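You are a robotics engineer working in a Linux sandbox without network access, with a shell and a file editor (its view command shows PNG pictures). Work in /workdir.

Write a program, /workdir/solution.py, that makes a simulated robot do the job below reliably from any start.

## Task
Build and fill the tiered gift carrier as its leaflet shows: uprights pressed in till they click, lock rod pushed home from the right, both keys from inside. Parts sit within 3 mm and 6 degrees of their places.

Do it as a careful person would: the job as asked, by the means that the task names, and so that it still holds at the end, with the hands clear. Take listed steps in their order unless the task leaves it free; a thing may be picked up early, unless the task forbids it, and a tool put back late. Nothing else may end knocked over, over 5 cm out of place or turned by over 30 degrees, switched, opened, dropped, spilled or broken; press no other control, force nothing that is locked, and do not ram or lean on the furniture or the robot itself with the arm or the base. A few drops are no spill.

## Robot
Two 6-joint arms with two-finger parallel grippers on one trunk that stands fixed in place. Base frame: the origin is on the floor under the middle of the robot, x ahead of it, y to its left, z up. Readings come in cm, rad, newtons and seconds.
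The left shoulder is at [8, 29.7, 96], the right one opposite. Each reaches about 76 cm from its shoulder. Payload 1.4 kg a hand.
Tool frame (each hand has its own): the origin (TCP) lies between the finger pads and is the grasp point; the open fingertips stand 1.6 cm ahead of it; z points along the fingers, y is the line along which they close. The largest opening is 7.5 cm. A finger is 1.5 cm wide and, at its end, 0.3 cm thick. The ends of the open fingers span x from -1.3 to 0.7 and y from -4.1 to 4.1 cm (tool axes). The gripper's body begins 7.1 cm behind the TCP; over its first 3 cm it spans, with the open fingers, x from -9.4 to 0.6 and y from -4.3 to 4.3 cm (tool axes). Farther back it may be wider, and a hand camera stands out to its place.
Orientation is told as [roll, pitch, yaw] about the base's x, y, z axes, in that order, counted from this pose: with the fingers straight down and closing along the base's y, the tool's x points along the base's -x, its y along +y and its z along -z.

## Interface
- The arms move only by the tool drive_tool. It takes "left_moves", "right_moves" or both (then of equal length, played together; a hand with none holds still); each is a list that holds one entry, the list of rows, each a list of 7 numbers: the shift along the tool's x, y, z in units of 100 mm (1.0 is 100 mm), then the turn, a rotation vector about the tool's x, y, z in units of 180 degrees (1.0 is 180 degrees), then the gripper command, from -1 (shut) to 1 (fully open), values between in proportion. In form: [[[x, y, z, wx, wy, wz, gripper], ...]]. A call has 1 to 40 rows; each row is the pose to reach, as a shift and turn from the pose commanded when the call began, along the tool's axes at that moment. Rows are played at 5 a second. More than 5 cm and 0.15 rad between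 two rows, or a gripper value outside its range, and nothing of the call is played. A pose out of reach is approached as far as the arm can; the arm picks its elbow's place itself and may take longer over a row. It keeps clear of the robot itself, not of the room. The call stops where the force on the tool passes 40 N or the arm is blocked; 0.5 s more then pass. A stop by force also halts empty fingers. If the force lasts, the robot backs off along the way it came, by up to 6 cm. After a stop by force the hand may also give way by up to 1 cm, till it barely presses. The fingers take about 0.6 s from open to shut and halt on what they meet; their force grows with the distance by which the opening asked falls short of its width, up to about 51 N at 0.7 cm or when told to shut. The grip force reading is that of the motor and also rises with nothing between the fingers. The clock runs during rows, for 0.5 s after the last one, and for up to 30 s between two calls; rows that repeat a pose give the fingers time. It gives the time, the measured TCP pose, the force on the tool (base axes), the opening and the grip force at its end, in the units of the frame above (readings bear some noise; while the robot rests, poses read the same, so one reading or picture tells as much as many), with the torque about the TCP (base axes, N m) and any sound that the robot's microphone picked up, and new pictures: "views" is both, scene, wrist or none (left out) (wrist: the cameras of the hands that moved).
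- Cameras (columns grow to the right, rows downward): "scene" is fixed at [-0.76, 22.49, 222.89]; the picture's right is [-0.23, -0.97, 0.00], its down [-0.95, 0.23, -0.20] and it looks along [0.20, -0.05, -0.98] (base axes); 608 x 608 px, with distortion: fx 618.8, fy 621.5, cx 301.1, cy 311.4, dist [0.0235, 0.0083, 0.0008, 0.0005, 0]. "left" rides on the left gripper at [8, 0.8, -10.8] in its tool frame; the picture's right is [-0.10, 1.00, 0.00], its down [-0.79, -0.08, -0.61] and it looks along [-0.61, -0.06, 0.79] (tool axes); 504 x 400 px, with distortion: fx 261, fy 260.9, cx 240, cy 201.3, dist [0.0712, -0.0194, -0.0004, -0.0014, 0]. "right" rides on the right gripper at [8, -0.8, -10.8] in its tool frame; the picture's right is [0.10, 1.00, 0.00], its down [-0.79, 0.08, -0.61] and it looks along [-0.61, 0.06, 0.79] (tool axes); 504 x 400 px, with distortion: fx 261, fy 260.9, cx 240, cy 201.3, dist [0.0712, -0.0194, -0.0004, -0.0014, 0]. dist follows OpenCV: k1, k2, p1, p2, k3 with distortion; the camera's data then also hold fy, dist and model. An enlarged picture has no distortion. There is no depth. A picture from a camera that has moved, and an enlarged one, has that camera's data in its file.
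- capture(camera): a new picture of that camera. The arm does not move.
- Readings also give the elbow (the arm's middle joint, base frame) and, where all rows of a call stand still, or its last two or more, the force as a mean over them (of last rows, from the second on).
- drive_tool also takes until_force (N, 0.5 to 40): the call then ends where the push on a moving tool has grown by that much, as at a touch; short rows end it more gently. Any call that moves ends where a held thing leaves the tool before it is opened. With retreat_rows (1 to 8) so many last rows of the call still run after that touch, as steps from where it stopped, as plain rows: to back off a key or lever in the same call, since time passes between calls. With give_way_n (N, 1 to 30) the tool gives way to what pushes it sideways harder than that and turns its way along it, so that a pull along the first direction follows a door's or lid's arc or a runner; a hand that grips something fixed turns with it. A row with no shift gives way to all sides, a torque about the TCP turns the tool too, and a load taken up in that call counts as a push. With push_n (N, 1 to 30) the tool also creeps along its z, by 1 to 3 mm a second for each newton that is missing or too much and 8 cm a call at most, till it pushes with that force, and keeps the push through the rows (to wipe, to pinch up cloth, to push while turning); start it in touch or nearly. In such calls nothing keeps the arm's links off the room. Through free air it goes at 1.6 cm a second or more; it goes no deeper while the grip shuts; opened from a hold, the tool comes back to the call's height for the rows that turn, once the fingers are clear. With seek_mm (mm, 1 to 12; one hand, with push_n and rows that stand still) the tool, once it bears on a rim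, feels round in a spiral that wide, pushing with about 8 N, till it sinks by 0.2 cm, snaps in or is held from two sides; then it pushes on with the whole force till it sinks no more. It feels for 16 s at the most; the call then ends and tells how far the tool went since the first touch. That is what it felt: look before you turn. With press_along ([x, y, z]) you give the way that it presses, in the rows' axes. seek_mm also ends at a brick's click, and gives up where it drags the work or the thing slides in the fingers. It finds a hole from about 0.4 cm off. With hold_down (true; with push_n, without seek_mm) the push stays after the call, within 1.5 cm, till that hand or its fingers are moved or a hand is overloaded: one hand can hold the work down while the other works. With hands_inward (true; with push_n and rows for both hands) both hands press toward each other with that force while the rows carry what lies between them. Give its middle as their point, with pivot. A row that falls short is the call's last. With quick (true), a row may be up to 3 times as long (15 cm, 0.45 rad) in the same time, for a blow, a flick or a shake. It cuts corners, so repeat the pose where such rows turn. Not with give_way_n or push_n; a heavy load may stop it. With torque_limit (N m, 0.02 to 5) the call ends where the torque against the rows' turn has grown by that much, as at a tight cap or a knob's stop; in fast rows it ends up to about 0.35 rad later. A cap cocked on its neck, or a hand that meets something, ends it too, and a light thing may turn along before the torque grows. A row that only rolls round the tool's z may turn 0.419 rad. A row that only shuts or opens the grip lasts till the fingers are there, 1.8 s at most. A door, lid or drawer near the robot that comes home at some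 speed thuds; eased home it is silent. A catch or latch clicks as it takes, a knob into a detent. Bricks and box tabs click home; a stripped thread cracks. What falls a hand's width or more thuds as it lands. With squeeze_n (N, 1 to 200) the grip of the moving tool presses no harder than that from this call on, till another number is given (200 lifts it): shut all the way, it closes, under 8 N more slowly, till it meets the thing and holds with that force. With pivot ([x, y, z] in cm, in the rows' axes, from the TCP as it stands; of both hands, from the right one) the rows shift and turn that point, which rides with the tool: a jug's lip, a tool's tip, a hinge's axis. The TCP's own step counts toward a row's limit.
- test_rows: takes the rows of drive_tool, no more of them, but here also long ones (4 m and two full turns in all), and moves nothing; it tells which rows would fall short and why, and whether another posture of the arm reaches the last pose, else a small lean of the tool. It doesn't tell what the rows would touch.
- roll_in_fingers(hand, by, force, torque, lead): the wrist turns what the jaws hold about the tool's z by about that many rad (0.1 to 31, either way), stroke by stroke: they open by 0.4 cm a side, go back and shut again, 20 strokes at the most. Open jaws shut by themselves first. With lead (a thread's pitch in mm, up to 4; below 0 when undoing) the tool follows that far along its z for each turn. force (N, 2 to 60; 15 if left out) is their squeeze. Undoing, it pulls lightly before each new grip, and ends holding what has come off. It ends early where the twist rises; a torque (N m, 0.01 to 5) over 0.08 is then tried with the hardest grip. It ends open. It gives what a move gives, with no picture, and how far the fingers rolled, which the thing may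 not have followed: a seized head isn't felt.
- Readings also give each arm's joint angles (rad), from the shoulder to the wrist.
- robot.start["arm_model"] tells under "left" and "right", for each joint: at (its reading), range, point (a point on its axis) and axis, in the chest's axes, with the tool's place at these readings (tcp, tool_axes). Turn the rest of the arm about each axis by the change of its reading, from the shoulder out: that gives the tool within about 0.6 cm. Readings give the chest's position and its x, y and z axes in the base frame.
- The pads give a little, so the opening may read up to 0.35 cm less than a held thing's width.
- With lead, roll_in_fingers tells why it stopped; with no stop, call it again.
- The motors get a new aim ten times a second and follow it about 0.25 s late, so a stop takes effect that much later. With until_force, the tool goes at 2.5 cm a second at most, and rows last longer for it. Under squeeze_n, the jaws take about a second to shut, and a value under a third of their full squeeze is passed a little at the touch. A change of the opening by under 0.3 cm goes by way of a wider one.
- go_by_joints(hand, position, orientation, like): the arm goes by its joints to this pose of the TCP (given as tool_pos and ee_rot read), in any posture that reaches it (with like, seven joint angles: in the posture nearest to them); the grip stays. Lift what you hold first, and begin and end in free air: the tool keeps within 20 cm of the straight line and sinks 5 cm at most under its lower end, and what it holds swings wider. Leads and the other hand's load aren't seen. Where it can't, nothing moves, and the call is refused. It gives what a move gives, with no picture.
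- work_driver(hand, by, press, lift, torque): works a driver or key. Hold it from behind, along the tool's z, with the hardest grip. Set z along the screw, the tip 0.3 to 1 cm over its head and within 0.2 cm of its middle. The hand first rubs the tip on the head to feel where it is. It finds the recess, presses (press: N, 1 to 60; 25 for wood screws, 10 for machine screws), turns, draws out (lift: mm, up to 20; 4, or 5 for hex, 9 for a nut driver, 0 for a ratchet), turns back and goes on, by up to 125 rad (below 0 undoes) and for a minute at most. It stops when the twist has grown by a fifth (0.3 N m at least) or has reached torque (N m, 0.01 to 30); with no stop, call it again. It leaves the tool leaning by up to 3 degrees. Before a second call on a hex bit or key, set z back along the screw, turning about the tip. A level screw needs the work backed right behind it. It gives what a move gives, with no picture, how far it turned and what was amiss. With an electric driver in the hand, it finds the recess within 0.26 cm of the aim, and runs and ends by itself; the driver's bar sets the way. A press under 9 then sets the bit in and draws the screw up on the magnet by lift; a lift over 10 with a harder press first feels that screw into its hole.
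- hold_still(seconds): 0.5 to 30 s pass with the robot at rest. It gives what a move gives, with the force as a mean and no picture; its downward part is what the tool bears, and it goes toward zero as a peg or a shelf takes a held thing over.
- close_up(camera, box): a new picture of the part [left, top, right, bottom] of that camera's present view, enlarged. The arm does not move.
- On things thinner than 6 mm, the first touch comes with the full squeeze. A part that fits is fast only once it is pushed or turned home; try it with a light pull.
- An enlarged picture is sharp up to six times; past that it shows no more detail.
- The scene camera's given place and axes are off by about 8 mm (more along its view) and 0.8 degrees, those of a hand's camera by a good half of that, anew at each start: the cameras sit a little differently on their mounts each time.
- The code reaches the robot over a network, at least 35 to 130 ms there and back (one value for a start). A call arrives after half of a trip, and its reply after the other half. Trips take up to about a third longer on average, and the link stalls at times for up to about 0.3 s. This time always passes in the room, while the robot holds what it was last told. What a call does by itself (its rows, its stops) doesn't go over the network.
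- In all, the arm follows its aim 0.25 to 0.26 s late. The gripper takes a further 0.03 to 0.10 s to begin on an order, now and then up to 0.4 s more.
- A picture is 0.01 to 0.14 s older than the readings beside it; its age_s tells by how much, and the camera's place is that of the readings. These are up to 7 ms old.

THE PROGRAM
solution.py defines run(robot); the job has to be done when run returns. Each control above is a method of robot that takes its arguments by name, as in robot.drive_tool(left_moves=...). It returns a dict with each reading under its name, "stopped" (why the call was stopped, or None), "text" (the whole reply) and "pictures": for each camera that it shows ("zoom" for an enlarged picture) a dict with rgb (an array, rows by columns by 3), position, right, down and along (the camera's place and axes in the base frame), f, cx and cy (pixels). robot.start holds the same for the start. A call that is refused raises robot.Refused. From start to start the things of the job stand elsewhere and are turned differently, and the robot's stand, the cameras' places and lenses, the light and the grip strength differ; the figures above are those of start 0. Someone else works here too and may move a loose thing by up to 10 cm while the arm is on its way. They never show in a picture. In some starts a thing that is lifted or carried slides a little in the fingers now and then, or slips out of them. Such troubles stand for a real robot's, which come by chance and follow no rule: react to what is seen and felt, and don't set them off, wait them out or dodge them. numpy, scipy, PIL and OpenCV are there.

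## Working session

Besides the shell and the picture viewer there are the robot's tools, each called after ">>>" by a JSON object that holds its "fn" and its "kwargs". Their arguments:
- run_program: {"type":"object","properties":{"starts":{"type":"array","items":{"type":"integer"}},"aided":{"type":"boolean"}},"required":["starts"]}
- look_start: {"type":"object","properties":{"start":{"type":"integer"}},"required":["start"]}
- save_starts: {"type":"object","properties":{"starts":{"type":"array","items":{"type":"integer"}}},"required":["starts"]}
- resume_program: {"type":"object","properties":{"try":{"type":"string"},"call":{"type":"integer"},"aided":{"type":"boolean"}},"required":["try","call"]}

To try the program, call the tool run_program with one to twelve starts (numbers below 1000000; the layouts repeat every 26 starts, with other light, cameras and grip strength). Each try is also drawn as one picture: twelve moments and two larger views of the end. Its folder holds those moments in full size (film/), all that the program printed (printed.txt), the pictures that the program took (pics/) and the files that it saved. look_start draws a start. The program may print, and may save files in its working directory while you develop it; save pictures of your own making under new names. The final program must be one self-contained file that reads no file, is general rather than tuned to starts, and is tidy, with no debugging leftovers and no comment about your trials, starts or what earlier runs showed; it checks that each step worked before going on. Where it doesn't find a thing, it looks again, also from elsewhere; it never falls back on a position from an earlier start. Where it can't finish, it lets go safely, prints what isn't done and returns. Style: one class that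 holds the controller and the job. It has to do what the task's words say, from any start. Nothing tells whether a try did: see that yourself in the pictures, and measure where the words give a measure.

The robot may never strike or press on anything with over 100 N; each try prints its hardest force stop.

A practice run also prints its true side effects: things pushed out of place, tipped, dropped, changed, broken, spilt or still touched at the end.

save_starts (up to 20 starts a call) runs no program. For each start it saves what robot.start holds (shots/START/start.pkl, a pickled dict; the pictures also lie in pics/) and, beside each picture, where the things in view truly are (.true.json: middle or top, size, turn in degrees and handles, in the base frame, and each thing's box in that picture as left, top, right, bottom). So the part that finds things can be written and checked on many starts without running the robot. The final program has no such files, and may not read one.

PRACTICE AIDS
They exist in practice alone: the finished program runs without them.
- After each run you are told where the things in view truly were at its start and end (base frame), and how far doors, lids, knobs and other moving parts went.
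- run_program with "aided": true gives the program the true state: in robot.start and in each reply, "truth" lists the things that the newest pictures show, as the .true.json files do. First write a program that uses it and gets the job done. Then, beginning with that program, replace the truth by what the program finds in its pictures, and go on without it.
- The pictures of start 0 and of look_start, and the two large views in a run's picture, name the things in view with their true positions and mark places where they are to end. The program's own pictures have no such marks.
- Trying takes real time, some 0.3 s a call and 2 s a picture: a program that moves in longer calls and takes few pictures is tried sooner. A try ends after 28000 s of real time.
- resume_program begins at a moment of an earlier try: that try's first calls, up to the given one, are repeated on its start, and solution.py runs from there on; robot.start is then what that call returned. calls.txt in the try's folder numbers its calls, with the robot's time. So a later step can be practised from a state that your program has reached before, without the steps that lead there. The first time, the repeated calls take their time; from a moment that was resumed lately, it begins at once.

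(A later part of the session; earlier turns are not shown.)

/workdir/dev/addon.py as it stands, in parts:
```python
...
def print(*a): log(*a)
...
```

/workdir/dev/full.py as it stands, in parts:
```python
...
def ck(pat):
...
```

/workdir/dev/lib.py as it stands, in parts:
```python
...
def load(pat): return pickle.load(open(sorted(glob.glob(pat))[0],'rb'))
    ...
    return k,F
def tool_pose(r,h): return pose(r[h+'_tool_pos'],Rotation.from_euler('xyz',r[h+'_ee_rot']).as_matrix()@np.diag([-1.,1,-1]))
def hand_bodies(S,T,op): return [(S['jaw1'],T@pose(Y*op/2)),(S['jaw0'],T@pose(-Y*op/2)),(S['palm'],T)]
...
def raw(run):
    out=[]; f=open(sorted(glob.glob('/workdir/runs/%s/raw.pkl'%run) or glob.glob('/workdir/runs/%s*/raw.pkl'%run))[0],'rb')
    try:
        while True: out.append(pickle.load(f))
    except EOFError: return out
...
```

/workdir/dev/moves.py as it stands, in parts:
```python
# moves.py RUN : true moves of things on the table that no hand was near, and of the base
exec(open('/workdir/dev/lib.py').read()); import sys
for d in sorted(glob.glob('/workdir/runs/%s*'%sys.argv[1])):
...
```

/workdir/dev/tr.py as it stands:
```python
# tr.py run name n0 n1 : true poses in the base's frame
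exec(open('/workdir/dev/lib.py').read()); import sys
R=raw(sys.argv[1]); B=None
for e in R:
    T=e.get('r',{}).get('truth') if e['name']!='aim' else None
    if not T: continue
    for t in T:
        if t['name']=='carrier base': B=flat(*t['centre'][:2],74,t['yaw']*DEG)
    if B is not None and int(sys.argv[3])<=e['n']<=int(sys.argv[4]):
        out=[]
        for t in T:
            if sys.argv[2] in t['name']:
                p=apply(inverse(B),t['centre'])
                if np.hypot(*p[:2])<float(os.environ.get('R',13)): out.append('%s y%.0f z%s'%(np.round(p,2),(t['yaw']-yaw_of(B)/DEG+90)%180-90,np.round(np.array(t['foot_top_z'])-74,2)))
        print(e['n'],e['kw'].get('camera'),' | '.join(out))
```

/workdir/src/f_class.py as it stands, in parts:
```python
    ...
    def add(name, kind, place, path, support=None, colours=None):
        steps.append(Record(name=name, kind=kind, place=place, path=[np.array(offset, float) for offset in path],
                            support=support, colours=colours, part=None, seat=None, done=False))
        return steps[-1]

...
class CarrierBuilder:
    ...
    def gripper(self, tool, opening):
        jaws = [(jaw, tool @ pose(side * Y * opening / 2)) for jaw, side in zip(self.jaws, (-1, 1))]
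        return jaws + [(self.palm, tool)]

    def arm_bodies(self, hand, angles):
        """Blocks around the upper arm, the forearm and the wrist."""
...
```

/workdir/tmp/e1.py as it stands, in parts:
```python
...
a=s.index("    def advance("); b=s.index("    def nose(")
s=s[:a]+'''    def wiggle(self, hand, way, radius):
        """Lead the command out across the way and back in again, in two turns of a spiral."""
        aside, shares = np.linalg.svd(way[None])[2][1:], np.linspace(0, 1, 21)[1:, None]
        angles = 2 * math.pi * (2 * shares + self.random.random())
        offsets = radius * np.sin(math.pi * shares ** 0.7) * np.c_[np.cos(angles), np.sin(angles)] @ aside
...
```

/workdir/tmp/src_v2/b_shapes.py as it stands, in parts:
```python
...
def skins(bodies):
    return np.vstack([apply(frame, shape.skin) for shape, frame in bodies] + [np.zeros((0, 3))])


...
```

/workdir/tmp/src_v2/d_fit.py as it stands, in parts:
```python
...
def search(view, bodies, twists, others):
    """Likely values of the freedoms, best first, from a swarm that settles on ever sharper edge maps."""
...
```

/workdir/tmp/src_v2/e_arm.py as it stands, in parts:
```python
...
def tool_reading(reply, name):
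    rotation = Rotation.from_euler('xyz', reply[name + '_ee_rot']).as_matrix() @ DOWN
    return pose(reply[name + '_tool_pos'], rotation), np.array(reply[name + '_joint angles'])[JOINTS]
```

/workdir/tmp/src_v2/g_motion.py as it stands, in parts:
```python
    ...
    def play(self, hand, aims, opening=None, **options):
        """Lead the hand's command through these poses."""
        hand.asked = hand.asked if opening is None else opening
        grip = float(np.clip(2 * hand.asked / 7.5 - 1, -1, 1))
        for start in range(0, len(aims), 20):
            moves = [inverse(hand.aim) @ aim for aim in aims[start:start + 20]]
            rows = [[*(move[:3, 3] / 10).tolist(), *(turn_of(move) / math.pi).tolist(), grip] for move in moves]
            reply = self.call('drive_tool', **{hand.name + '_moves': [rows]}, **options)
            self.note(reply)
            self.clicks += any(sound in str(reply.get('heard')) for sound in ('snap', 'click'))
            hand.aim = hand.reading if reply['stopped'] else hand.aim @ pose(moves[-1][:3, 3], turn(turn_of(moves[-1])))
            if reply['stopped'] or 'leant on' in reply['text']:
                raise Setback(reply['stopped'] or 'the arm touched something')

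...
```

View /workdir/tmp/a.png

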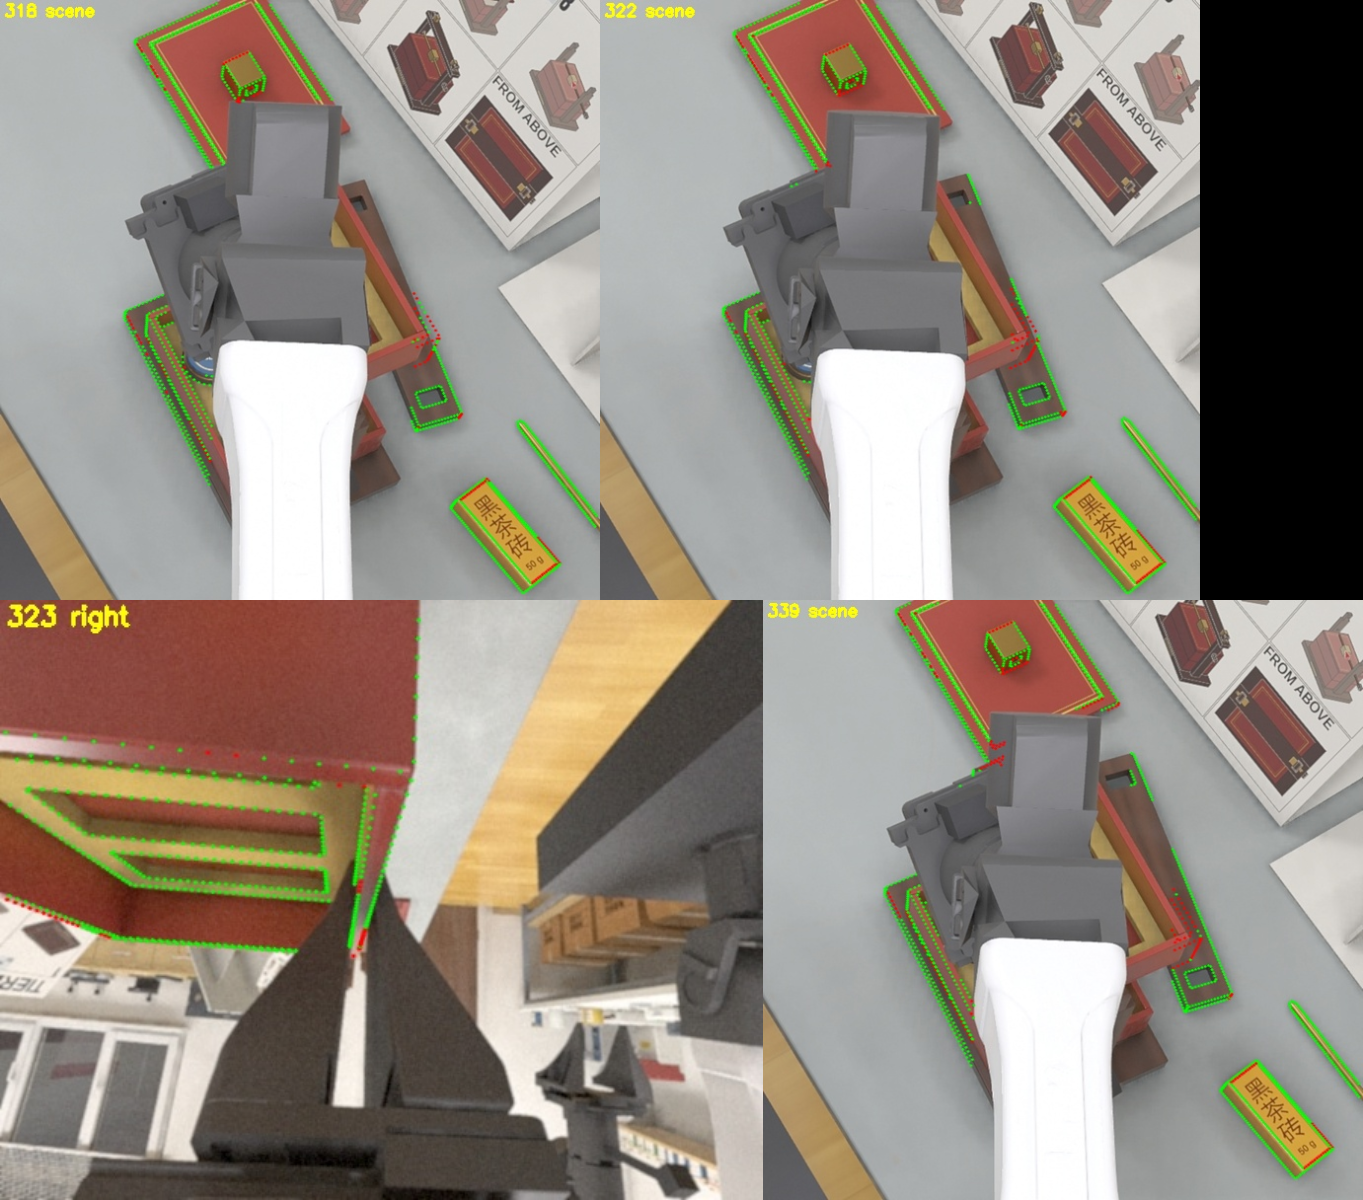

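```bash
cd /workdir && ls runs/027_start2 | grep -v "^v0\|^v1\|^ck_"; ./l2 027_start2 850 925 | cut -c1-150 | grep -v "see scene.*XX" | awk 'NR==1||$0!=p{print}{p=$0}' | head -100
```

```text
calls.txt
film
film.png
log.txt
pics
printed.txt
raw.pkl
solution.py
851 mv r 32 lead [.07 .06 .16] F [ 1.1 0.1 -1.1] 
852 see right f463 0.6s base.80/158(2.2) upr.93/76(2.3) rou.92/60(2.3) slo.88/43(2.1) lid.87/18(1.8) rod.71/43(1.4) bar.84/119(2.0)
852 see right f463 0.5s base.81/158(2.3) upr.91/79(2.2) rou.92/60(2.3) slo.88/43(2.1) lid.87/18(1.8) rod.57/34(1.2) bar.84/119(2.0)
852 >line_up right lock rod [30.38 .00 11.90] 
853 see scene f2991 0.5s base.92/227(1.1) upr.86/190(1.2) rou.82/92(1.1) slo.90/106(0.9) lid.91/299(1.2) rod.97/119(0.6) bar.96/173(0.0)
854 see right f757 0.2s base.78/95(0.3) upr.82/93(0.3) rou.91/57(0.3) slo.89/49(0.3) lid.98/20(0.6) rod.51/49(0.2) bar.92/64(0.2)
854 see right f757 0.4s base.78/95(0.3) upr.82/97(0.3) rou.91/57(0.3) slo.89/49(0.3) lid.98/20(0.6) rod.62/32(15.1) bar.91/64(0.2)
855 mv r 2 lead [.06 -.03 .03] F [-0.5 0.1 -0.1] 
856 see scene f2991 0.5s base.93/220(0.0) upr.82/190(0.0) rou.81/89(0.0) slo.89/102(0.0) lid.90/300(0.0) rod.96/118(1.4) bar.96/177(0.0)
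857 see right f746 0.4s base.81/70(1.5) upr.83/104(1.3) rou.96/58(1.5) slo.90/60(1.6) lid.87/32(1.7) rod.61/32(0.6) bar.92/36(1.7)
857 see right f746 0.3s base.82/69(1.6) upr.82/103(1.4) rou.96/57(1.6) slo.92/61(1.7) lid.90/33(1.8) rod.68/32(1.1) bar.91/35(1.8)
857 off [-.04 -.02 .11][.33 .17 -.08] 
857 >line_up right lock rod [29.08 .00 11.90] 
858 mv r 1 lead [.33 .04 .20] F [0.5 0.3 0.7] 
859 mv r 1 lead [.24 .02 .18] F [-1.2 -0.7 -0.1] 
860 see scene f2999 0.2s base.93/242(0.0) upr.83/186(0.0) rou.85/99(0.0) slo.91/113(0.0) lid.91/342(0.0) rod.46/121(0.0) bar.97/192(0.0)
861 see right f746 0.4s base.85/67(1.9) upr.79/107(1.5) rou.72/57(1.9) slo.93/60(1.8) lid.93/32(1.8) rod.58/32(0.1) bar.92/39(2.0)
861 see right f746 0.4s base.65/69(2.0) upr.78/108(1.6) rou.90/58(2.0) slo.97/60(1.9) lid.87/32(1.8) rod.58/32(0.0) bar.91/39(2.2)
861 off [-.06 .18 .01][.27 -.35 .16] 
861 >advance right [34.79 -7.55 87.01] 
862 mv r 1 lead [.18 .03 .08] F [ 0.2 -0.4 -1. ] nose[7.49 .08 -.01][-.04 -.30 -.03]
863 mv r 1 lead [.37 .50 .23] F [-2.9 -3.5 1.1] nose[7.31 .17 -.25][-.75 -.22 -.77]
864 mv r 1 lead [.37 .68 .38] F [-0.8 -4.4 0.8] nose[7.14 .23 -.24][-.20 -.26 -.58]
865 mv r 1 lead [.40 .85 .54] F [-1.3 -3.8 -0.5] nose[7.01 .13 -.34][-.15 -.48 -.36]
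866 mv r 1 lead [.40 .97 .67] F [-2.3 -4.4 0.2] nose[7.01 .12 -.36][-.20 -.61 -.28]
867 mv r 20 lead [.29 .84 .69] F [-1.1 -1.5 -0.9] nose[6.86 .17 -.42][.38 -.75 -.15]
868 mv r 1 lead [.22 .97 .85] F [-0.8 -1.8 -0.6] nose[6.85 .14 -.39][.08 -.65 -.13]
869 mv r 1 lead [.17 .96 .97] F [-0.1 -0.6 -0.7] nose[6.83 .09 -.23][-.17 -.31 -.10]
870 mv r 20 lead [.27 .76 .76] F [-0.9 -1.6 -0.8] nose[6.64 -.19 .42][-.05 .87 .29]
871 mv r 1 lead [.33 .83 .57] F [-1.6 -4.8 -0.4] nose[6.49 -.14 .38][-.05 .54 .24]
872 mv r 1 lead [.40 .72 .49] F [-2.6 -4.9 -0.3] nose[6.24 -.12 .21][-.14 .38 .08]
873 mv r 1 lead [.30 .62 .43] F [-2.8 -4.6 1.4] nose[5.77 -.04 .07][.00 .04 .38]
874 mv r 3 lead [.39 .67 .38] F [-0.8 -4.9 -0.6] nose[3.41 -.07 -.05][.04 -.21 .02]
875 mv r 4 lead [.47 .75 .54] F [-2. -4. -0.1] nose[1.00 -.15 -.28][-.35 -.27 .27]
876 mv r 2 lead [.57 .90 .71] F [-1.8 -4.5 -0.8] nose[.17 .01 -.34][-.29 -.45 -.22]
877 mv r 1 lead [.65 .96 .94] F [-1.6 -4.5 0.8] nose[.08 -.04 -.35][-.28 -.33 -.09]
877 <advance True
877 >line_up right lock rod [21.18 .00 11.90] 
878 mv r 1 lead [.70 1.02 1.17] F [-1.1 -3.8 -1.2] 
879 mv r 1 lead [.73 1.09 1.39] F [-1.3 -2.3 -0.6] 
880 mv r 1 lead [.77 1.15 1.57] F [-1.6 -3.6 -1. ] 
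881 mv r 1 lead [.82 1.23 1.68] F [-1.3 -1.9 -1.4] 
882 see scene f2997 1.0s base.16/291(0.0) upr.07/78(0.0) upr.05/184(0.0) rou.12/150(0.0) slo.13/160(0.0) lid.14/542(0.0) rod.98/102(3.2) bar.97/268(0.
882 see scene f2997 0.9s base.16/291(0.0) upr.07/78(0.0) upr.05/184(0.0) rou.12/150(0.0) slo.13/160(0.0) lid.14/542(0.0) rod.98/102(3.2) bar.97/268(0.
883 see right f746 0.5s base.24/10(0.0) upr.38/80(0.0) rou.22/41(0.0) slo.23/66(0.0) fin.35/6(0.0) lid.33/41(0.0) rod.35/32(0.0)
883 see right f746 0.4s base.24/10(0.0) upr.38/78(0.0) rou.22/41(0.0) slo.24/66(0.0) fin.35/6(0.0) lid.33/41(0.0) rod.56/32(1.7)
883 SETBACK the carrier has moved
883 >back_out right lock rod 
884 mv r 1 lead [.80 1.02 1.40] F [-1.3 -2.5 -0.9] 
885 mv r 11 lead [-.09 -.16 .19] F [ 1.1 0.4 -1.1] 
886 mv r 4 lead [.06 -.08 .25] F [ 0. 0.1 -0.7] 
886 SETBACK the carrier has moved
886 >recover
886 >overview
887 see scene f1073 0.9s base.14/276(0.0) upr.05/66(0.0) upr.09/85(0.0) rou.18/107(0.0) slo.18/117(0.0) lid.30/432(0.0) rod.85/103(1.3) bar.94/190(0.0
887 see scene f1073 0.4s base.79/210(74.4) upr.87/69(74.7) upr.80/73(74.4) rou.93/97(74.5) slo.88/95(74.5) lid.96/418(74.3) rod.85/103(1.3) bar.94/190
888 see scene f1101 0.2s base.75/278(0.1) upr.90/71(0.1) upr.81/91(0.1) rou.91/108(0.1) slo.87/99(0.1) lid.97/429(0.2) rod.82/94(1.1) bar.96/195(0.0)
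888 see scene f1101 0.5s base.74/278(0.2) upr.91/71(0.2) upr.82/91(0.2) rou.91/108(0.2) slo.85/99(0.2) lid.97/429(0.3) rod.83/94(1.1) bar.96/195(0.0)
891 see scene f1282 0.2s rod.56/101(3.4) key.95/34(0.0) key.97/33(0.0)
891 see scene f1091 0.2s base.74/276(0.0) upr.98/27(0.0) upr.82/90(0.0) rou.93/107(0.0) slo.89/90(0.1) lid.96/425(0.1) rod.89/107(0.6) bar.94/193(0.0)
891 see scene f1185 0.3s base.76/299(0.0) upr.91/76(0.0) upr.81/98(0.0) rou.93/116(0.0) slo.84/90(0.0) lid.97/462(0.1) rod.52/17(0.0) bar.95/210(0.0)
891 >put_away right
891 >set_down right [35.80 -17.01 74.85]
891 >travel right [33.71 -16.28 78.43]
893 mv r 27 lead [.14 -.16 .02] F [0.6 0. 1.2] 
894 see right f266 0.1s rod.90/23(0.2) key.86/81(2.8)
894 >advance right [33.70 -16.27 75.83] 
895 mv r 1 lead [.32 -.13 .06] F [-1. 0.4 0.3] nose[.05 -.16 2.21][-.23 -.18 .04]
896 mv r 1 lead [.22 -.31 .02] F [-0.1 -0.1 0.4] nose[-.20 .07 1.49][.31 .21 -.08]
897 mv r 2 lead [.15 -.15 -.14] F [-0.4 -0.4 -0.4] nose[.13 .13 .18][-.07 .23 -.13]
898 mv r 1 lead [.01 -.12 -.27] F [-0.7 -0.3 1.7] nose[.00 .14 .13][.55 .24 -.13]
898 <advance True
898 >let_go right [35.80 -17.01 74.85]
899 mv r 1 lead [-.04 -.12 -.24] F [0.2 0.5 0.4] 
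899 >withdraw right
900 mv r 5 lead [.12 .02 .09] F [ 0.8 -0.1 -0.5] 
901 see right f499 0.2s rod.83/74(3.9) key.98/16(0.7)
901 see right f499 0.1s rod.82/74(4.2) key.98/16(0.6)
901 >overview
901 >travel right [4.00 -55.00 100.00]
904 mv r 57 lead [-.04 -.12 .09] F [-0.6 0.1 -0.2] 
905 see scene f1101 0.2s base.74/278(0.0) upr.91/71(0.0) upr.81/91(0.0) rou.92/108(0.0) slo.87/82(0.0) lid.96/429(0.0) bar.95/195(0.0)
905 see scene f1101 0.5s base.74/278(0.1) upr.91/71(0.1) upr.81/91(0.1) rou.92/108(0.1) slo.86/82(0.1) lid.96/429(0.2) bar.95/195(0.0)
906 see scene f1101 0.2s base.73/278(0.0) upr.90/71(0.0) upr.81/91(0.0) rou.92/109(0.0) slo.87/82(0.0) lid.96/429(0.0) bar.96/195(0.0)
906 see scene f1101 0.6s base.74/278(0.1) upr.91/71(0.1) upr.81/91(0.1) rou.92/109(0.1) slo.86/82(0.1) lid.96/429(0.1) bar.96/195(0.0)
909 see scene f1282 0.1s rod.99/135(0.3) key.95/34(0.0) key.97/33(0.0)
909 see scene f1088 0.2s base.75/275(0.0) upr.98/27(0.0) upr.80/90(0.0) rou.91/107(0.0) slo.84/81(0.0) lid.96/424(0.0) rod.98/114(0.1) bar.95/193(0.0)
909 see scene f1185 0.2s base.76/299(0.0) upr.91/76(0.0) upr.81/98(0.0) rou.93/118(0.0) slo.83/88(0.0) lid.96/462(0.0) bar.96/210(0.0)
909 >search_table
909 plan ('right', 'cost 2.11', '', 'w', 1.45, 'z', '[.76 -.28 -.59]')
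909 >take rod
909 >travel right [30.26 -14.93 78.65] 
910 mv r 1 lead [-.06 -.12 .01] F [ 0.2 -0.2 -0.5] 
914 mv r 61 lead [-.94 1.02 -.40] F [0.5 0. 0. ] 
915 see right f266 0.2s rod.94/26(0.8) key.70/84(1.4) key.76/99(1.6)
916 see right f562 0.0s rod.94/44(0.3) key.59/102(0.1)
917 mv r 3 lead [-.78 1.07 -.37] F [-0.2 0.7 1.5] 
918 see right f521 0.1s rod.88/16(2.4) key.63/111(2.0)
919 mv r 3 lead [.00 .00 .00] F [ 0.4 0.4 -0.2] stops so far: 1, the hardest at 40 N | stopped in row 3 (right hand): the force on the tool passed its
919 SETBACK stopped in row 3 (right hand): the force on the tool passed its limit at 40 N (the readings are from after the stop); the commanded pose i
```

```bash
cd /workdir && R=40 python3 dev/tr.py 027_start2 rod 858 876 | cut -c1-100 | awk '{k=$3$4$5$6} k!=p{print} {p=k}'; python3 dev/tr.py 027_start2 lid 858 876 | cut -c1-100 | awk '{k=$3$4$5$6} k!=p{print} {p=k}'
```

```text
858 None [20.42 -0.41 13.  ] y2 z[10.8 15.2]
859 None [20.25 -0.03 13.1 ] y2 z[11.  15.1]
862 None [19.97 -0.18 13.1 ] y2 z[11.  15.2]
863 None [19.87 -0.19 12.9 ] y1 z[10.7 15.2]
867 None [19.87 -0.19 13.  ] y2 z[10.7 15.2]
869 None [19.87 -0.19 13.1 ] y2 z[10.7 15.4]
870 None [19.82 -0.51 13.6 ] y3 z[11.  16.1]
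872 None [19.81 -0.41 13.5 ] y3 z[10.9 16.1]
874 None [19.75 -0.28 13.5 ] y4 z[10.9 16.1]
875 None [19.67 -0.05 13.4 ] y5 z[10.7 16. ]
876 None [19.79 -0.13 13.4 ] y5 z[10.7 16. ]
858 None [-0.02  0.1  11.3 ] y0 z[ 9.6 13. ]
863 None [ 0.08  0.11 11.3 ] y0 z[ 9.6 13. ]
864 None [ 0.1   0.02 11.3 ] y0 z[ 9.6 13. ]
865 None [ 0.  -0.  11.3] y0 z[ 9.6 13. ]
867 None [ 0.08  0.11 11.3 ] y0 z[ 9.6 13. ]
870 None [ 0.1   0.02 11.3 ] y0 z[ 9.6 13. ]
871 None [ 0.08  0.11 11.3 ] y0 z[ 9.6 13. ]
874 None [ 0.08  0.12 11.3 ] y0 z[ 9.6 13. ]
```

```bash
cd /workdir && R=60 python3 dev/tr.py 027_start2 rod 834 858 | cut -c1-100 | awk '{k=$3$4$5$6$7} k!=p{print} {p=k}'; ./l2 027_start2 834 851 | cut -c1-150;  ./lg 027_start2 834 861 | grep held | cut -c1-150; python3 - <<'E'
import cv2,numpy as np
ims=[cv2.imread('/workdir/runs/027_start2/v%04d.jpg'%n) for n in (848,852,854,860,861,918)]
ims=[cv2.resize(i,(600,int(i.shape[0]*600/i.shape[1]))) for i in ims if i is not None]
H=max(i.shape[0] for i in ims); ims=[np.pad(i,((0,H-i.shape[0]),(0,0),(0,0))) for i in ims]
while len(ims)%3: ims.append(ims[0]*0)
cv2.imwrite('/workdir/tmp/a.png',cv2.resize(np.vstack([np.hstack(ims[k:k+3]) for k in range(0,len(ims),3)]),None,fx=.85,fy=.85))
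E
```

```text
834 None [21.11 20.15  0.5 ] y10 z[-0.4  1.5]
847 None [21.14 19.95  0.5 ] y11 z[-0.5  1.6]
848 None [21.3  19.57  2.4 ] y11 z[1.4 3.4]
849 right [21.2  19.56  2.5 ] y11 z[1.5 3.5]
850 None [21.39  3.69  9.2 ] y4 z[ 8.2 10.3]
851 None [21.65  0.09 11.5 ] y0 z[10.4 12.5]
855 None [21.5  -0.24 13.2 ] y2 z[11.1 15.4]
858 None [20.42 -0.41 13.  ] y2 z[10.8 15.2]
834 >do lock rod
834 plan ('right', 'cost 1.24', '', 'w', 1.45, 'z', '[.07 .67 -.74]')
834 >take rod
834 >travel left [4.00 55.00 100.00]
837 mv l 49 lead [.07 -.03 .17] F [ 0. 0.4 -0.2] 
837 >travel right [55.08 -22.47 79.66] 
838 mv r 1 lead [-.05 -.08 -.05] F [-0.5 0.1 1. ] 
841 mv r 42 lead [-.24 .09 -.43] F [ 0.1 0. -0.3] 
842 see right f266 0.4s base.94/86(1.4) upr.89/34(1.3) rou.75/24(1.4) slo.75/15(1.4) lid.89/9(1.5) rod.90/50(0.8) bar.89/31(1.2)
843 see right f514 0.1s base.73/115(0.4) upr.81/6(0.4) rou.92/15(0.4) rod.93/94(0.1) bar.89/59(0.4)
844 mv r 4 lead [-.21 -.04 -.45] F [-2.5 0. 0.1] 
845 see right f491 0.3s base.78/95(0.5) upr.65/12(0.4) rou.93/7(0.5) rod.96/66(0.4) bar.85/47(0.5)
846 mv r 2 lead [-.13 -.05 -.46] F [-0.7 -1. 1.6] 
847 mv r 1 lead [-.10 -.05 -.46] F [-0.1 -0.2 0.6] squeeze_n 
848 mv r 4 lead [.27 .07 .64] F [-2. 0.8 -1. ] 
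849 see right f463 0.3s base.77/141(1.2) upr.87/62(1.1) rou.85/54(1.2) slo.55/16(1.2) rod.85/44(0.7) bar.94/27(1.2)
849 >insert rod lock rod
849 >travel right [33.49 -16.64 87.03]
851 mv r 32 lead [.07 .06 .16] F [ 1.1 0.1 -1.1] 
857 off [-.04 -.02 .11][.33 .17 -.08] held [-.48 .05 2.20][162.06 -.52 -77.40]
861 off [-.06 .18 .01][.27 -.35 .16] held [-.49 .04 2.21][162.07 -.53 -77.42]
left key: it is not held as it should be
left key: it is not held as it should be
left key: it is not held as it should be
left key: it is not held as it should be[ WARN:0@0.007] global loadsave.cpp:275 findDecoder imread_('/workdir/runs/027_start2/v0848.jpg'): can't open/read file: check file path/integrity
```

View /workdir/tmp/a.png

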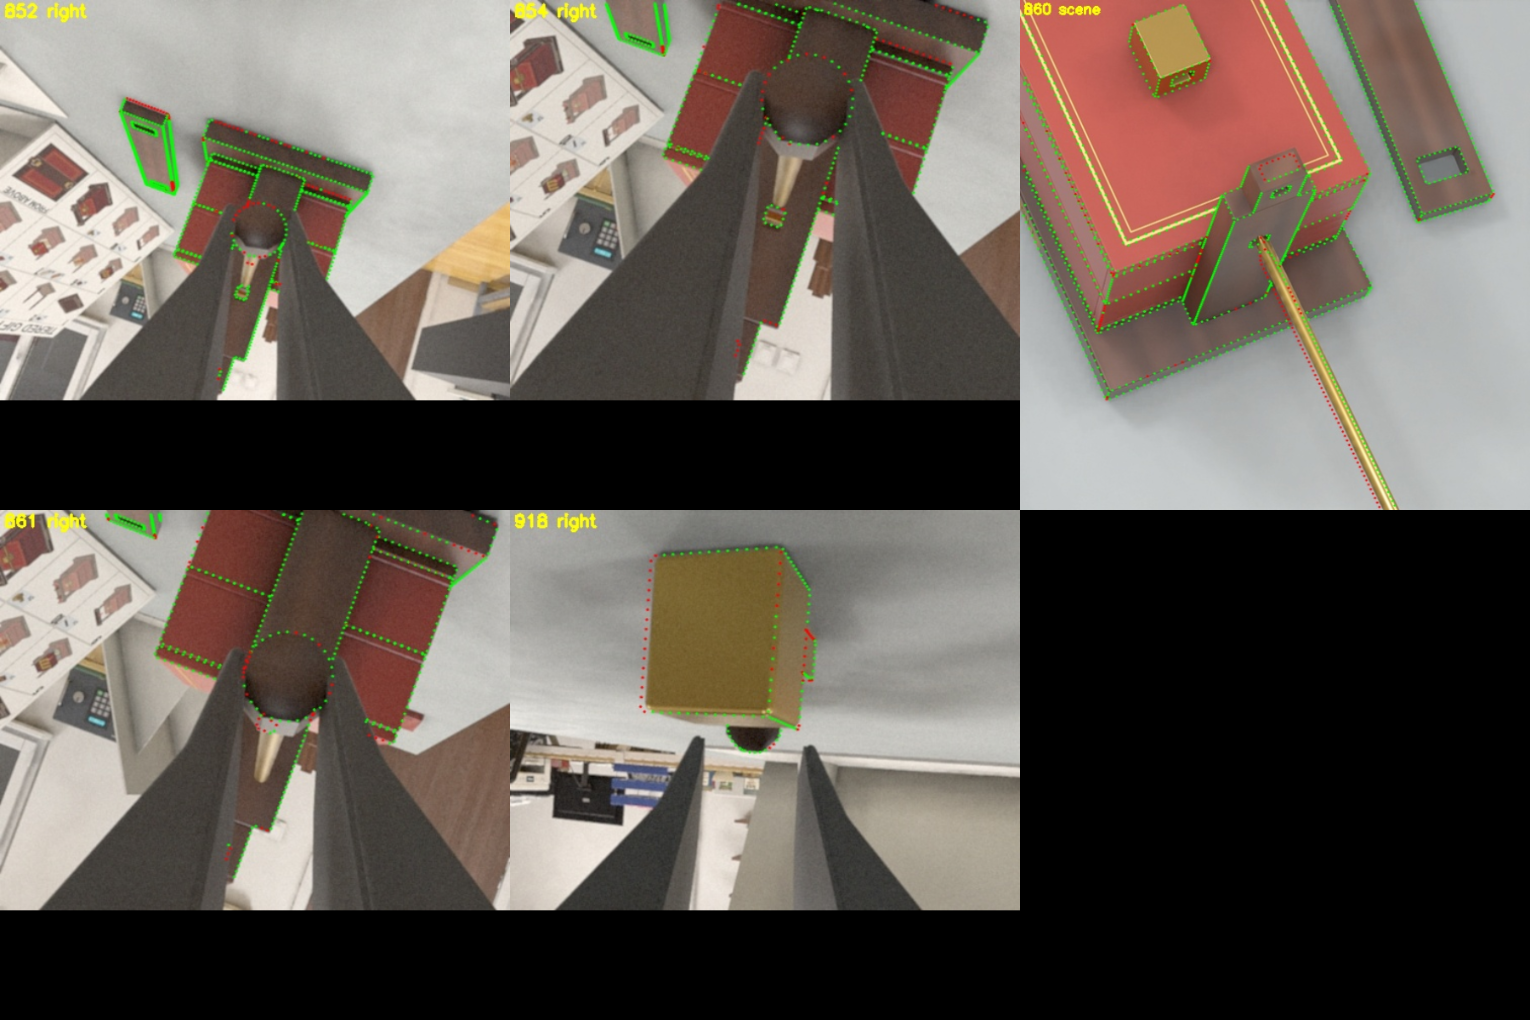

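```bash
cd /workdir && R=90 python3 dev/tr.py 027_start2 key 905 1196 | cut -c1-130 | awk '{k=$3$4$5$6$7$8$9$10$11$12$13$14} k!=p{print} {p=k}' | head -24; ./l2 027_start2 1041 1052 | cut -c1-170; grep -n "^ 919" runs/027_start2/log.txt | cut -c1-420 | head -1
```

```text
905 scene [38.25 -6.01  0.8 ] y-78 z[0.  1.6] | [46.23 -6.19  0.8 ] y77 z[0.  1.6]
1071 None [39.23 -5.82  0.8 ] y-80 z[0.  1.6] | [46.23 -6.19  0.8 ] y77 z[0.  1.6]
1072 None [40.23 -5.73  0.8 ] y-81 z[0.  1.6] | [46.23 -6.19  0.8 ] y77 z[0.  1.6]
1073 None [40.8  -5.52  0.8 ] y-86 z[0.  1.6] | [46.23 -6.19  0.8 ] y77 z[0.  1.6]
1074 None [40.9 -5.5  0.8] y-86 z[0.  1.6] | [46.23 -6.19  0.8 ] y77 z[0.  1.6]
1041 >do left key
1041 plan ('left', 'cost 1.56', '', 'w', 1.4, 'z', '[.10 .00 -.99]')
1041 >take key
1041 >travel left [25.19 -14.06 81.12] 
1042 mv l 1 lead [.03 -.19 .61] F [ 0.3 0.2 -0.2] stops so far: 1, the hardest at 40 N 
1044 mv l 27 lead [-1.56 -1.06 -.63] F [1. 2. 0.7] stops so far: 1, the hardest at 40 N 
1045 see left f266 0.2s key.97/58(4.3) key.99/43(3.9)
1046 see left f563 0.1s key.87/117(0.5) key.85/92(0.2)
1047 mv l 4 lead [-3.08 -2.32 -4.10] F [-0.9 0. -1. ] stops so far: 1, the hardest at 40 N 
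1048 see left f569 0.1s key.76/118(0.3) key.92/92(0.3)
1049 mv l 6 lead [-4.45 -3.51 -9.58] F [-0.5 0.5 0.8] stops so far: 1, the hardest at 40 N 
1050 mv l 3 lead [-5.82 -4.64 -15.08] F [ 0. 1. -0.3] stops so far: 1, the hardest at 40 N 
1051 mv l 1 lead [-5.84 -4.50 -15.12] F [ 0.9 -0.2 -0.1] squeeze_n stops so far: 1, the hardest at 40 N 
1051 SETBACK it is not 
1051 SETBACK it is not 
1051 >recover
1052 mv l 6 lead [-5.40 -5.20 -14.33] F [-1.5 2. -0.4] stops so far: 1, the hardest at 40 N 
1379: 919 1493.0 1615       mv r 3 cmd [1.82 -0.63 -1.20] got [1.53 -0.67 -1.29] lead [0.00 0.00 0.00] F [ 0.4  0.4 -0.2] op 2.47/2.45  stops so far: 1, the hardest at 40 N | stopped in row 3 (right hand): the force on the tool passed its limit at 40 N (the readings are from after the stop); the commanded 
```

```bash
cd /workdir && ./l2 027_start9 68 100 | cut -c1-150; R=20 python3 dev/tr.py 027_start9 upright 80 100 | cut -c1-130 | awk '{k=$3$4$5$6$7$8$9$10$11$12$13$14} k!=p{print} {p=k}' | head
```

```text
68 >do left upright
68 plan ('right', 'cost .92', '', 'w', 3.6, 'z', '[.03 .41 -.91]')
68 >take upright
68 >travel right [30.24 -17.21 80.00] 
69 mv r 1 lead [.00 .05 .05] F [ 0.3 -0.3 0.8] 
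71 mv r 22 lead [-.03 -.02 .03] F [ 0.6 0.2 -0.2] 
72 see right f266 0.3s base.90/218(10.0) upr.91/131(8.4) slo.45/228(6.3)
73 see right f322 0.2s base.90/197(0.2) upr.88/139(0.1) slo.36/118(0.7)
74 mv r 3 lead [-.13 .05 -.12] F [0.1 0.1 0.1] 
75 see right f285 0.3s base.87/177(3.7) upr.95/156(3.2) slo.60/120(3.9)
76 mv r 3 lead [-.13 .07 -.14] F [-1. -0.6 1.8] 
77 mv r 1 lead [-.09 .01 -.14] F [ 0.6 -1.4 3.4] squeeze_n 
78 mv r 3 lead [.23 .10 .29] F [ 0.4 0.8 -1.8] 
79 see right f266 0.2s base.91/185(1.0) upr.94/133(2.3) slo.59/125(1.5)
79 >insert upright left upright
79 >travel right [43.41 3.62 88.51]
81 mv r 32 lead [.08 .27 .22] F [-2.7 -0.7 0.1] 
82 see right f266 0.8s upr.94/133(1.6) upr.68/75(11.1) rou.42/127(10.9) tin.60/46(12.7) tin.68/37(14.5) tin.74/59(13.1) fin.69/19(16.2) lid.67/319(11.
82 >line_up right left upright [-8.70 -.00 4.80] 
83 mv r 1 lead [-.18 .31 .69] F [-1.4 -0.4 -0.1] 
84 see scene f3954 1.0s base.93/282(3.7) upr.12/141(0.5) upr.98/115(0.4) rou.95/261(0.4) lid.22/88(0.4) bar.65/34(0.5)
85 see right f281 0.3s upr.90/133(0.1) upr.74/58(0.3) rou.45/133(0.3) tin.81/50(0.5) tin.67/40(0.4) tin.65/64(0.3) fin.70/20(1.0) lid.49/241(0.2)
85 off [.24 -.19 -.46][-.10 .18 -.30] 
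85 >line_up right left upright [-8.70 -.00 3.35] 
86 mv r 1 lead [-.08 .01 .05] F [0.2 0.2 0.7] 
87 mv r 1 lead [-.05 -.03 -.42] F [-2.7 -1.4 2. ] 
88 mv r 3 lead [.03 .19 .83] F [ 0.9 0.7 -0.5] 
89 see scene f3954 0.8s base.94/283(0.1) upr.09/147(0.1) upr.97/143(0.1) rou.95/270(0.0) lid.21/81(0.1) bar.68/41(0.1)
90 see right f281 0.6s upr.92/133(0.1) upr.75/51(1.0) rou.27/133(0.9) tin.74/51(0.9) tin.70/39(1.2) tin.68/64(1.1) fin.67/20(1.2) lid.49/181(0.7)
91 mv r 1 lead [.11 .13 .11] F [-1.6 -0.5 -0.4] 
92 mv r 1 lead [-.02 .02 -.41] F [-0.5 0.3 0.5] 
93 mv r 3 lead [.16 .19 1.00] F [ 0.5 0.7 -0.7] 
94 see scene f3970 0.6s base.93/282(0.1) upr.10/144(0.0) upr.97/113(0.1) rou.95/262(0.0) lid.23/88(0.1) bar.63/40(0.0)
95 see right f282 0.7s upr.91/133(0.1) upr.81/53(0.7) rou.43/133(0.6) tin.77/50(0.7) tin.71/41(0.9) tin.72/64(0.8) fin.65/20(0.9) lid.43/196(0.5)
96 mv r 1 lead [.11 -.03 .01] F [-2.8 -1.3 -0.9] 
97 mv r 1 lead [.01 .01 -.47] F [-0.5 -0.6 1.7] 
98 mv r 3 lead [.23 .21 .96] F [-0.8 -0.3 -1.1] 
99 see scene f3970 0.5s base.92/289(0.0) upr.10/145(0.0) upr.98/123(0.0) rou.95/257(0.0) lid.25/81(0.0) bar.63/42(0.0)
100 see right f283 0.5s upr.91/133(0.1) upr.80/53(0.7) rou.42/134(0.6) tin.83/51(0.7) tin.73/40(0.9) tin.67/64(0.8) fin.68/20(1.0) lid.38/201(0.5)
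```

```bash
cd /workdir && python3 - <<'E'
exec(open('dev/lib.py').read())
import re,collections
R=raw('027_start2')
for e in R:
    if e['name']=='drive_tool' and e['n'] in (914,919,1044,1047,1070,1071,1072):
        print(e['n'],[l for l in e['r']['text'].split('\n') if not l.startswith(('time','left','right','chest','stops so'))], e['r']['stopped'] and 1)
        h='left' if 'left_moves' in e['kw'] else 'right'
        print('   ',h,e['r'][h+'_tool_pos'],e['r'][h+'_ee_rot'],e['r'][h+'_joint angles'],e['r'][h+'_elbow'])
m=load('runs/027_start2/raw.pkl')
C=collections.Counter()
for d in glob.glob('runs/02[0-7]_*'):
    try: R=raw(os.path.basename(d))
    except Exception: continue
    for e in R:
        if e['name']=='drive_tool':
            for l in e['r']['text'].split('\n'):
                if not l.startswith(('time','left_','right_','chest','stops so')): C[re.sub(r'-?[\d.]+','#',l)[:230]]+=1
for k,v in C.most_common(): print(v,k)
E
```

```text
914 [] None
    right [31.77, -16.54, 78.28] [-0.131, -0.895, -0.302] [0.836, 0.321, 0.0, 2.552, -0.054, 2.429, 1.051] [12.89, -22.3, 121.0]
919 ['stopped in row 3 (right hand): the force on the tool passed its limit at 40 N (the readings are from after the stop); the commanded pose is now the measured one'] 1
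    right [34.45, -17.0, 74.76] [-0.096, -0.913, -0.29] [0.745, 0.511, 0.0, 2.573, -0.428, 2.384, 0.871] [17.0, -19.92, 118.98]
1044 [] None
    left [25.35, -14.46, 81.98] [0.103, 0.051, -3.051] [1.257, 0.801, 0.0, 1.365, 0.864, 1.597, -1.798] [12.52, 10.09, 114.41]
1047 [] None
    left [25.37, -14.48, 82.01] [0.105, 0.051, -3.051] [1.257, 0.799, 0.0, 1.365, 0.864, 1.597, -1.798] [12.52, 10.09, 114.41]
1071 [] None
    left [23.64, -14.77, 77.48] [-0.038, -0.536, -1.543] [1.145, 0.752, 0.0, 1.682, 0.218, 1.335, -0.349] [14.3, 11.69, 115.32]
1072 [] None
    left [23.49, -15.65, 77.29] [-0.03, -0.534, -1.555] [1.159, 0.778, 0.0, 1.642, 0.232, 1.346, -0.347] [14.2, 11.22, 114.8]
4831 right joints allow a turn about the tool's z of: [#, #]
3180 left joints allow a turn about the tool's z of: [#, #]
34 left hand out of reach, approached as far as the arm can: row # (row #: the arm would meet the robot's body; short by # cm and # rad)
28 heard: snap
27 left hand out of reach, approached as far as the arm can: row # (row #: joint # at its end (# is at the shoulder); short by # cm and # rad)
5 right hand out of reach, approached as far as the arm can: row # (row #: the arm would meet the robot's body; short by # cm and # rad)
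2 stopped in row # (left hand): the held thing left the tool; the commanded pose is now the measured one
1 right hand out of reach, approached as far as the arm can: row # (row #: joint # at its end (# is at the shoulder); short by # cm and # rad)
1 stopped in row # (right hand): the force on the tool passed its limit at # N (the readings are from after the stop); the commanded pose is now the measured one
1 left hand out of reach, approached as far as the arm can: row # (row #: the arm would meet the other arm; short by # cm and # rad)
```

```bash
cd /workdir && python3 - <<'E'
exec(open('dev/lib.py').read())
import re,collections
for d in sorted(glob.glob('runs/02[0-7]_*')):
    try: R=raw(os.path.basename(d))
    except Exception: continue
    last=-9
    for e in R:
        if e['name']=='drive_tool' and 'out of reach' in e['r']['text']:
            l=[l for l in e['r']['text'].split('\n') if 'out of reach' in l][0]; h=l.split()[0]
            if e['n']-last>6: print(d[5:],e['n'],h,re.search(r'\((.*)\)',l).group(1)[:100],e['r'][h+'_tool_pos'],np.round(e['r'][h+'_joint angles'],2))
            last=e['n']
st=Tape=None
import json
class U(pickle.Unpickler):
    def find_class(q,m,n): return globals().get(n) or (Record if n=='SimpleNamespace' else super().find_class(m,n))
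s=U(open('runs/027_start2/ck_0030_survey.pkl','rb')).load()['start']
print(s['arm_model']['left']['range'],s['arm_model']['right']['range'])
print(s['arm_model']['left']['point'],s['arm_model']['left']['axis'])
print(R[-1].get('r',{}).keys())
E
```

```text
027_start10 742 right row 2: the arm would meet the robot's body; short by 0.7 cm and 0.0 rad [24.21, -33.36, 76.7] [-0.08  0.14  0.    2.66  0.25  1.51 -0.74]
027_start2 913 right row 19: the arm would meet the robot's body; short by 0.6 cm and 0.017 rad [31.78, -16.53, 78.28] [ 0.84  0.32  0.    2.55 -0.05  2.43  1.05]
027_start2 1044 left row 6: the arm would meet the robot's body; short by 1.1 cm and 0.017 rad [25.35, -14.46, 81.98] [ 1.26  0.8   0.    1.36  0.86  1.6  -1.8 ]
027_start2 1078 left row 19: joint 4 at its end (1 is at the shoulder); short by 1.1 cm and 0.017 rad [52.08, 23.06, 110.15] [ 0.22  0.55  0.    0.68  1.43  1.52 -1.18]
027_start2 1087 left row 14: the arm would meet the robot's body; short by 2.3 cm and 0.07 rad [19.67, 23.0, 90.95] [ 0.78 -0.7   0.    2.58  1.14  1.6  -1.95]
027_start2 1103 left row 12: the arm would meet the robot's body; short by 0.9 cm and 0.017 rad [16.59, 16.94, 87.69] [ 0.7  -0.5   0.    2.62  0.74  1.25 -0.52]
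027_start2 1127 left row 8: the arm would meet the robot's body; short by 0.9 cm and 0.035 rad [0.18, -2.89, 97.52] [1.64 0.34 0.   1.46 1.28 1.35 0.01]
027_start2 1172 left row 3: joint 4 at its end (1 is at the shoulder); short by 2.1 cm and 0.052 rad [29.22, -7.08, 99.0] [1.01 0.72 0.   0.78 1.44 1.59 0.09]
027_start2 1190 left row 11: joint 4 at its end (1 is at the shoulder); short by 2.3 cm and 0.087 rad [9.01, 15.44, 101.33] [ 1.61 -0.42  0.    2.01  1.52  1.56 -1.03]
027_start27 379 right row 2: joint 6 at its end (1 is at the shoulder); short by 0.9 cm and 0.0 rad [46.54, -24.37, 87.29] [-0.15  0.83  0.    1.28  1.45  0.59 -2.05]
[[-2.58309, 3.01942], [-1.53589, 2.05949], [0.0, 0.0], [0.03491, 3.05433], [-1.53589, 1.53589], [0.03491, 3.10669], [-2.05949, 2.05949]] [[-2.58309, 3.01942], [-1.53589, 2.05949], [0.0, 0.0], [0.03491, 3.05433], [-1.53589, 1.53589], [0.03491, 3.10669], [-2.05949, 2.05949]]
[[6.0, 30.0, -4.09], [7.84, 30.77, 0.0], [7.84, 30.77, 0.0], [9.77, 31.58, 26.32], [32.94, 41.33, 24.22], [36.79, 42.95, 16.94], [33.22, 41.51, 13.3]] [[0.0, 0.0, -1.0], [-0.3876, 0.9218, 0.0], [0.0, 0.0, 0.0], [-0.3876, 0.9218, 0.0], [-0.3876, 0.9218, 0.0], [0.9214, 0.3874, 0.0304], [-0.0211, -0.0282, 0.9994]]
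dict_keys([])
```

```bash
cd /workdir && cat > tmp/t40.py <<'E'
exec(open('/workdir/dev/full.py').read())
import re
c=ck('/workdir/runs/027_start2/ck_0030*')
lo=[]
for run in [os.path.basename(d) for d in sorted(glob.glob('/workdir/runs/02[57]_*'))]:
    R=raw(run); last=None
    for e in R:
        if e['name']!='drive_tool': continue
        h=c.hands['right_moves' in e['kw']]; T,q=tool_reading(e['r'],h.name)
        G_=skins(c.gripper(T,e['r'][h.name+'_opening'])); W=skins(c.arm_bodies(h,q)[2:]); F=skins(c.arm_bodies(h,q)[1:2])
        hit="robot's body" in e['r']['text']
        P=np.vstack([G_,W]); P=P[np.abs(P[:,1])<42]
        if hit and (last is None or np.abs(q-last).max()>0.1):
            last=q; print(run,e['n'],h.name,'grip',G_[G_[:,0].argmin()].round(1),'wrist',W[W[:,0].argmin()].round(1),'fore',F[F[:,0].argmin()].round(1),q.round(2))
        elif not hit and len(P) and P[:,0].min()<18 and abs(T[1,3])<45: lo.append((run,e['n'],P[P[:,0].argmin()].round(1)))
lo.sort(key=lambda x:x[2][0]); seen=set()
for l in lo:
    k=tuple((l[2]/3).round())
    if k not in seen and len(seen)<18: seen.add(k); print('free',*l)
E
python3 tmp/t40.py
```

```text
027_start10 742 right grip [ 13.6 -38.9  88.2] wrist [ 21.7 -34.9 100.8] fore [  6.1 -34.  123.6] [-0.08  0.14  2.66  0.25  1.51 -0.74]
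027_start2 913 right grip [ 15.8 -11.9  78.2] wrist [ 16.3 -13.2  99.5] fore [  6.6 -23.4 122.8] [ 0.84  0.32  2.55 -0.05  2.43  1.05]
027_start2 1044 left grip [ 15.  -11.   95.8] wrist [ 15.3 -10.3 105.2] fore [  7.1  13.6 112.5] [ 1.26  0.8   1.36  0.86  1.6  -1.8 ]
027_start2 1063 left grip [  9.3  24.3 100.4] wrist [ 10.8  24.4 115.5] fore [-13.6  33.  112.5] [ 0.35 -0.72  2.54  1.28  1.53 -1.79]
027_start2 1087 left grip [ 8.4 23.7 98.6] wrist [  8.3  22.7 114.1] fore [-10.6  40.6 113. ] [ 0.78 -0.7   2.58  1.14  1.6  -1.95]
027_start2 1103 left grip [11.6 30.7 95.4] wrist [ 11.4  20.7 110.7] fore [ -8.5  37.  117. ] [ 0.7  -0.5   2.62  0.74  1.25 -0.52]
027_start2 1127 left grip [ -3.3 -11.6 105. ] wrist [ -0.3  -9.9 110.6] fore [ -0.6  -9.4 117.9] [1.64 0.34 1.46 1.28 1.35 0.01]
027_start2 1132 left grip [  7.5 -13.5  99.7] wrist [ 10.6  -0.6 112. ] fore [  3.6  23.6 119.2] [ 1.31  0.33  1.86  0.53  1.14 -0.44]
027_start2 1138 left grip [ -0.5 -25.6 100.4] wrist [  3.1 -15.3 115.4] fore [  2.3  11.  114.8] [ 1.56  0.98  0.62  1.39  1.31 -0.11]
027_start2 1157 left grip [ -7.6 -19.6 102.2] wrist [ -4.7 -23.7 113.2] fore [ -4.8 -18.2 118.5] [1.71 0.76 0.81 1.5  1.55 0.01]
027_start2 1173 left grip [ -2.8  12.6 104.3] wrist [ -0.6 -10.  108.7] fore [ -1.   -4.8 120.6] [1.66 0.15 1.89 1.04 1.59 0.38]
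027_start2 1176 left grip [ 1.4  3.3 99.7] wrist [  8.   -2.9 111.9] fore [  3.3  22.  118.3] [1.4  0.4  1.74 0.9  1.58 0.52]
027_start2 1191 left grip [-13.8  30.2 101.7] wrist [-16.9  27.9 113.1] fore [-10.8  30.2 117. ] [ 2.91 -0.6   2.32  1.28  1.56 -0.19]
free 027_start2 1196 [-17.   27.6 116.4]
free 027_start2 1160 [ -6.8 -20.3 102.3]
free 027_start2 1161 [ -3.9 -21.3 102.4]
free 027_start2 1190 [ -1.3  15.  107.6]
free 027_start2 1140 [ -0.5 -25.6 100.2]
free 027_start2 1142 [  2.4 -25.8 101.5]
free 027_start2 1143 [  4.1 -14.7 100.8]
free 027_start2 1093 [  7.8  22.7 117.7]
free 027_start2 1137 [  8.  -13.8  99.7]
free 027_start2 1114 [  8.8  14.2 115.1]
free 027_start2 1151 [  9.  -10.2 106.9]
free 027_start10 727 [  9.5 -41.9  88.2]
free 027_start2 1144 [  9.9 -10.7 106.3]
free 027_start2 1145 [ 10.3   0.2 109.5]
free 027_start2 1179 [ 10.5  12.6 111.1]
free 027_start2 945 [ 10.6 -18.3  97.8]
free 027_start2 954 [ 11.4 -16.3  97.8]
free 027_start2 1077 [11.4  8.4 94.7]
```

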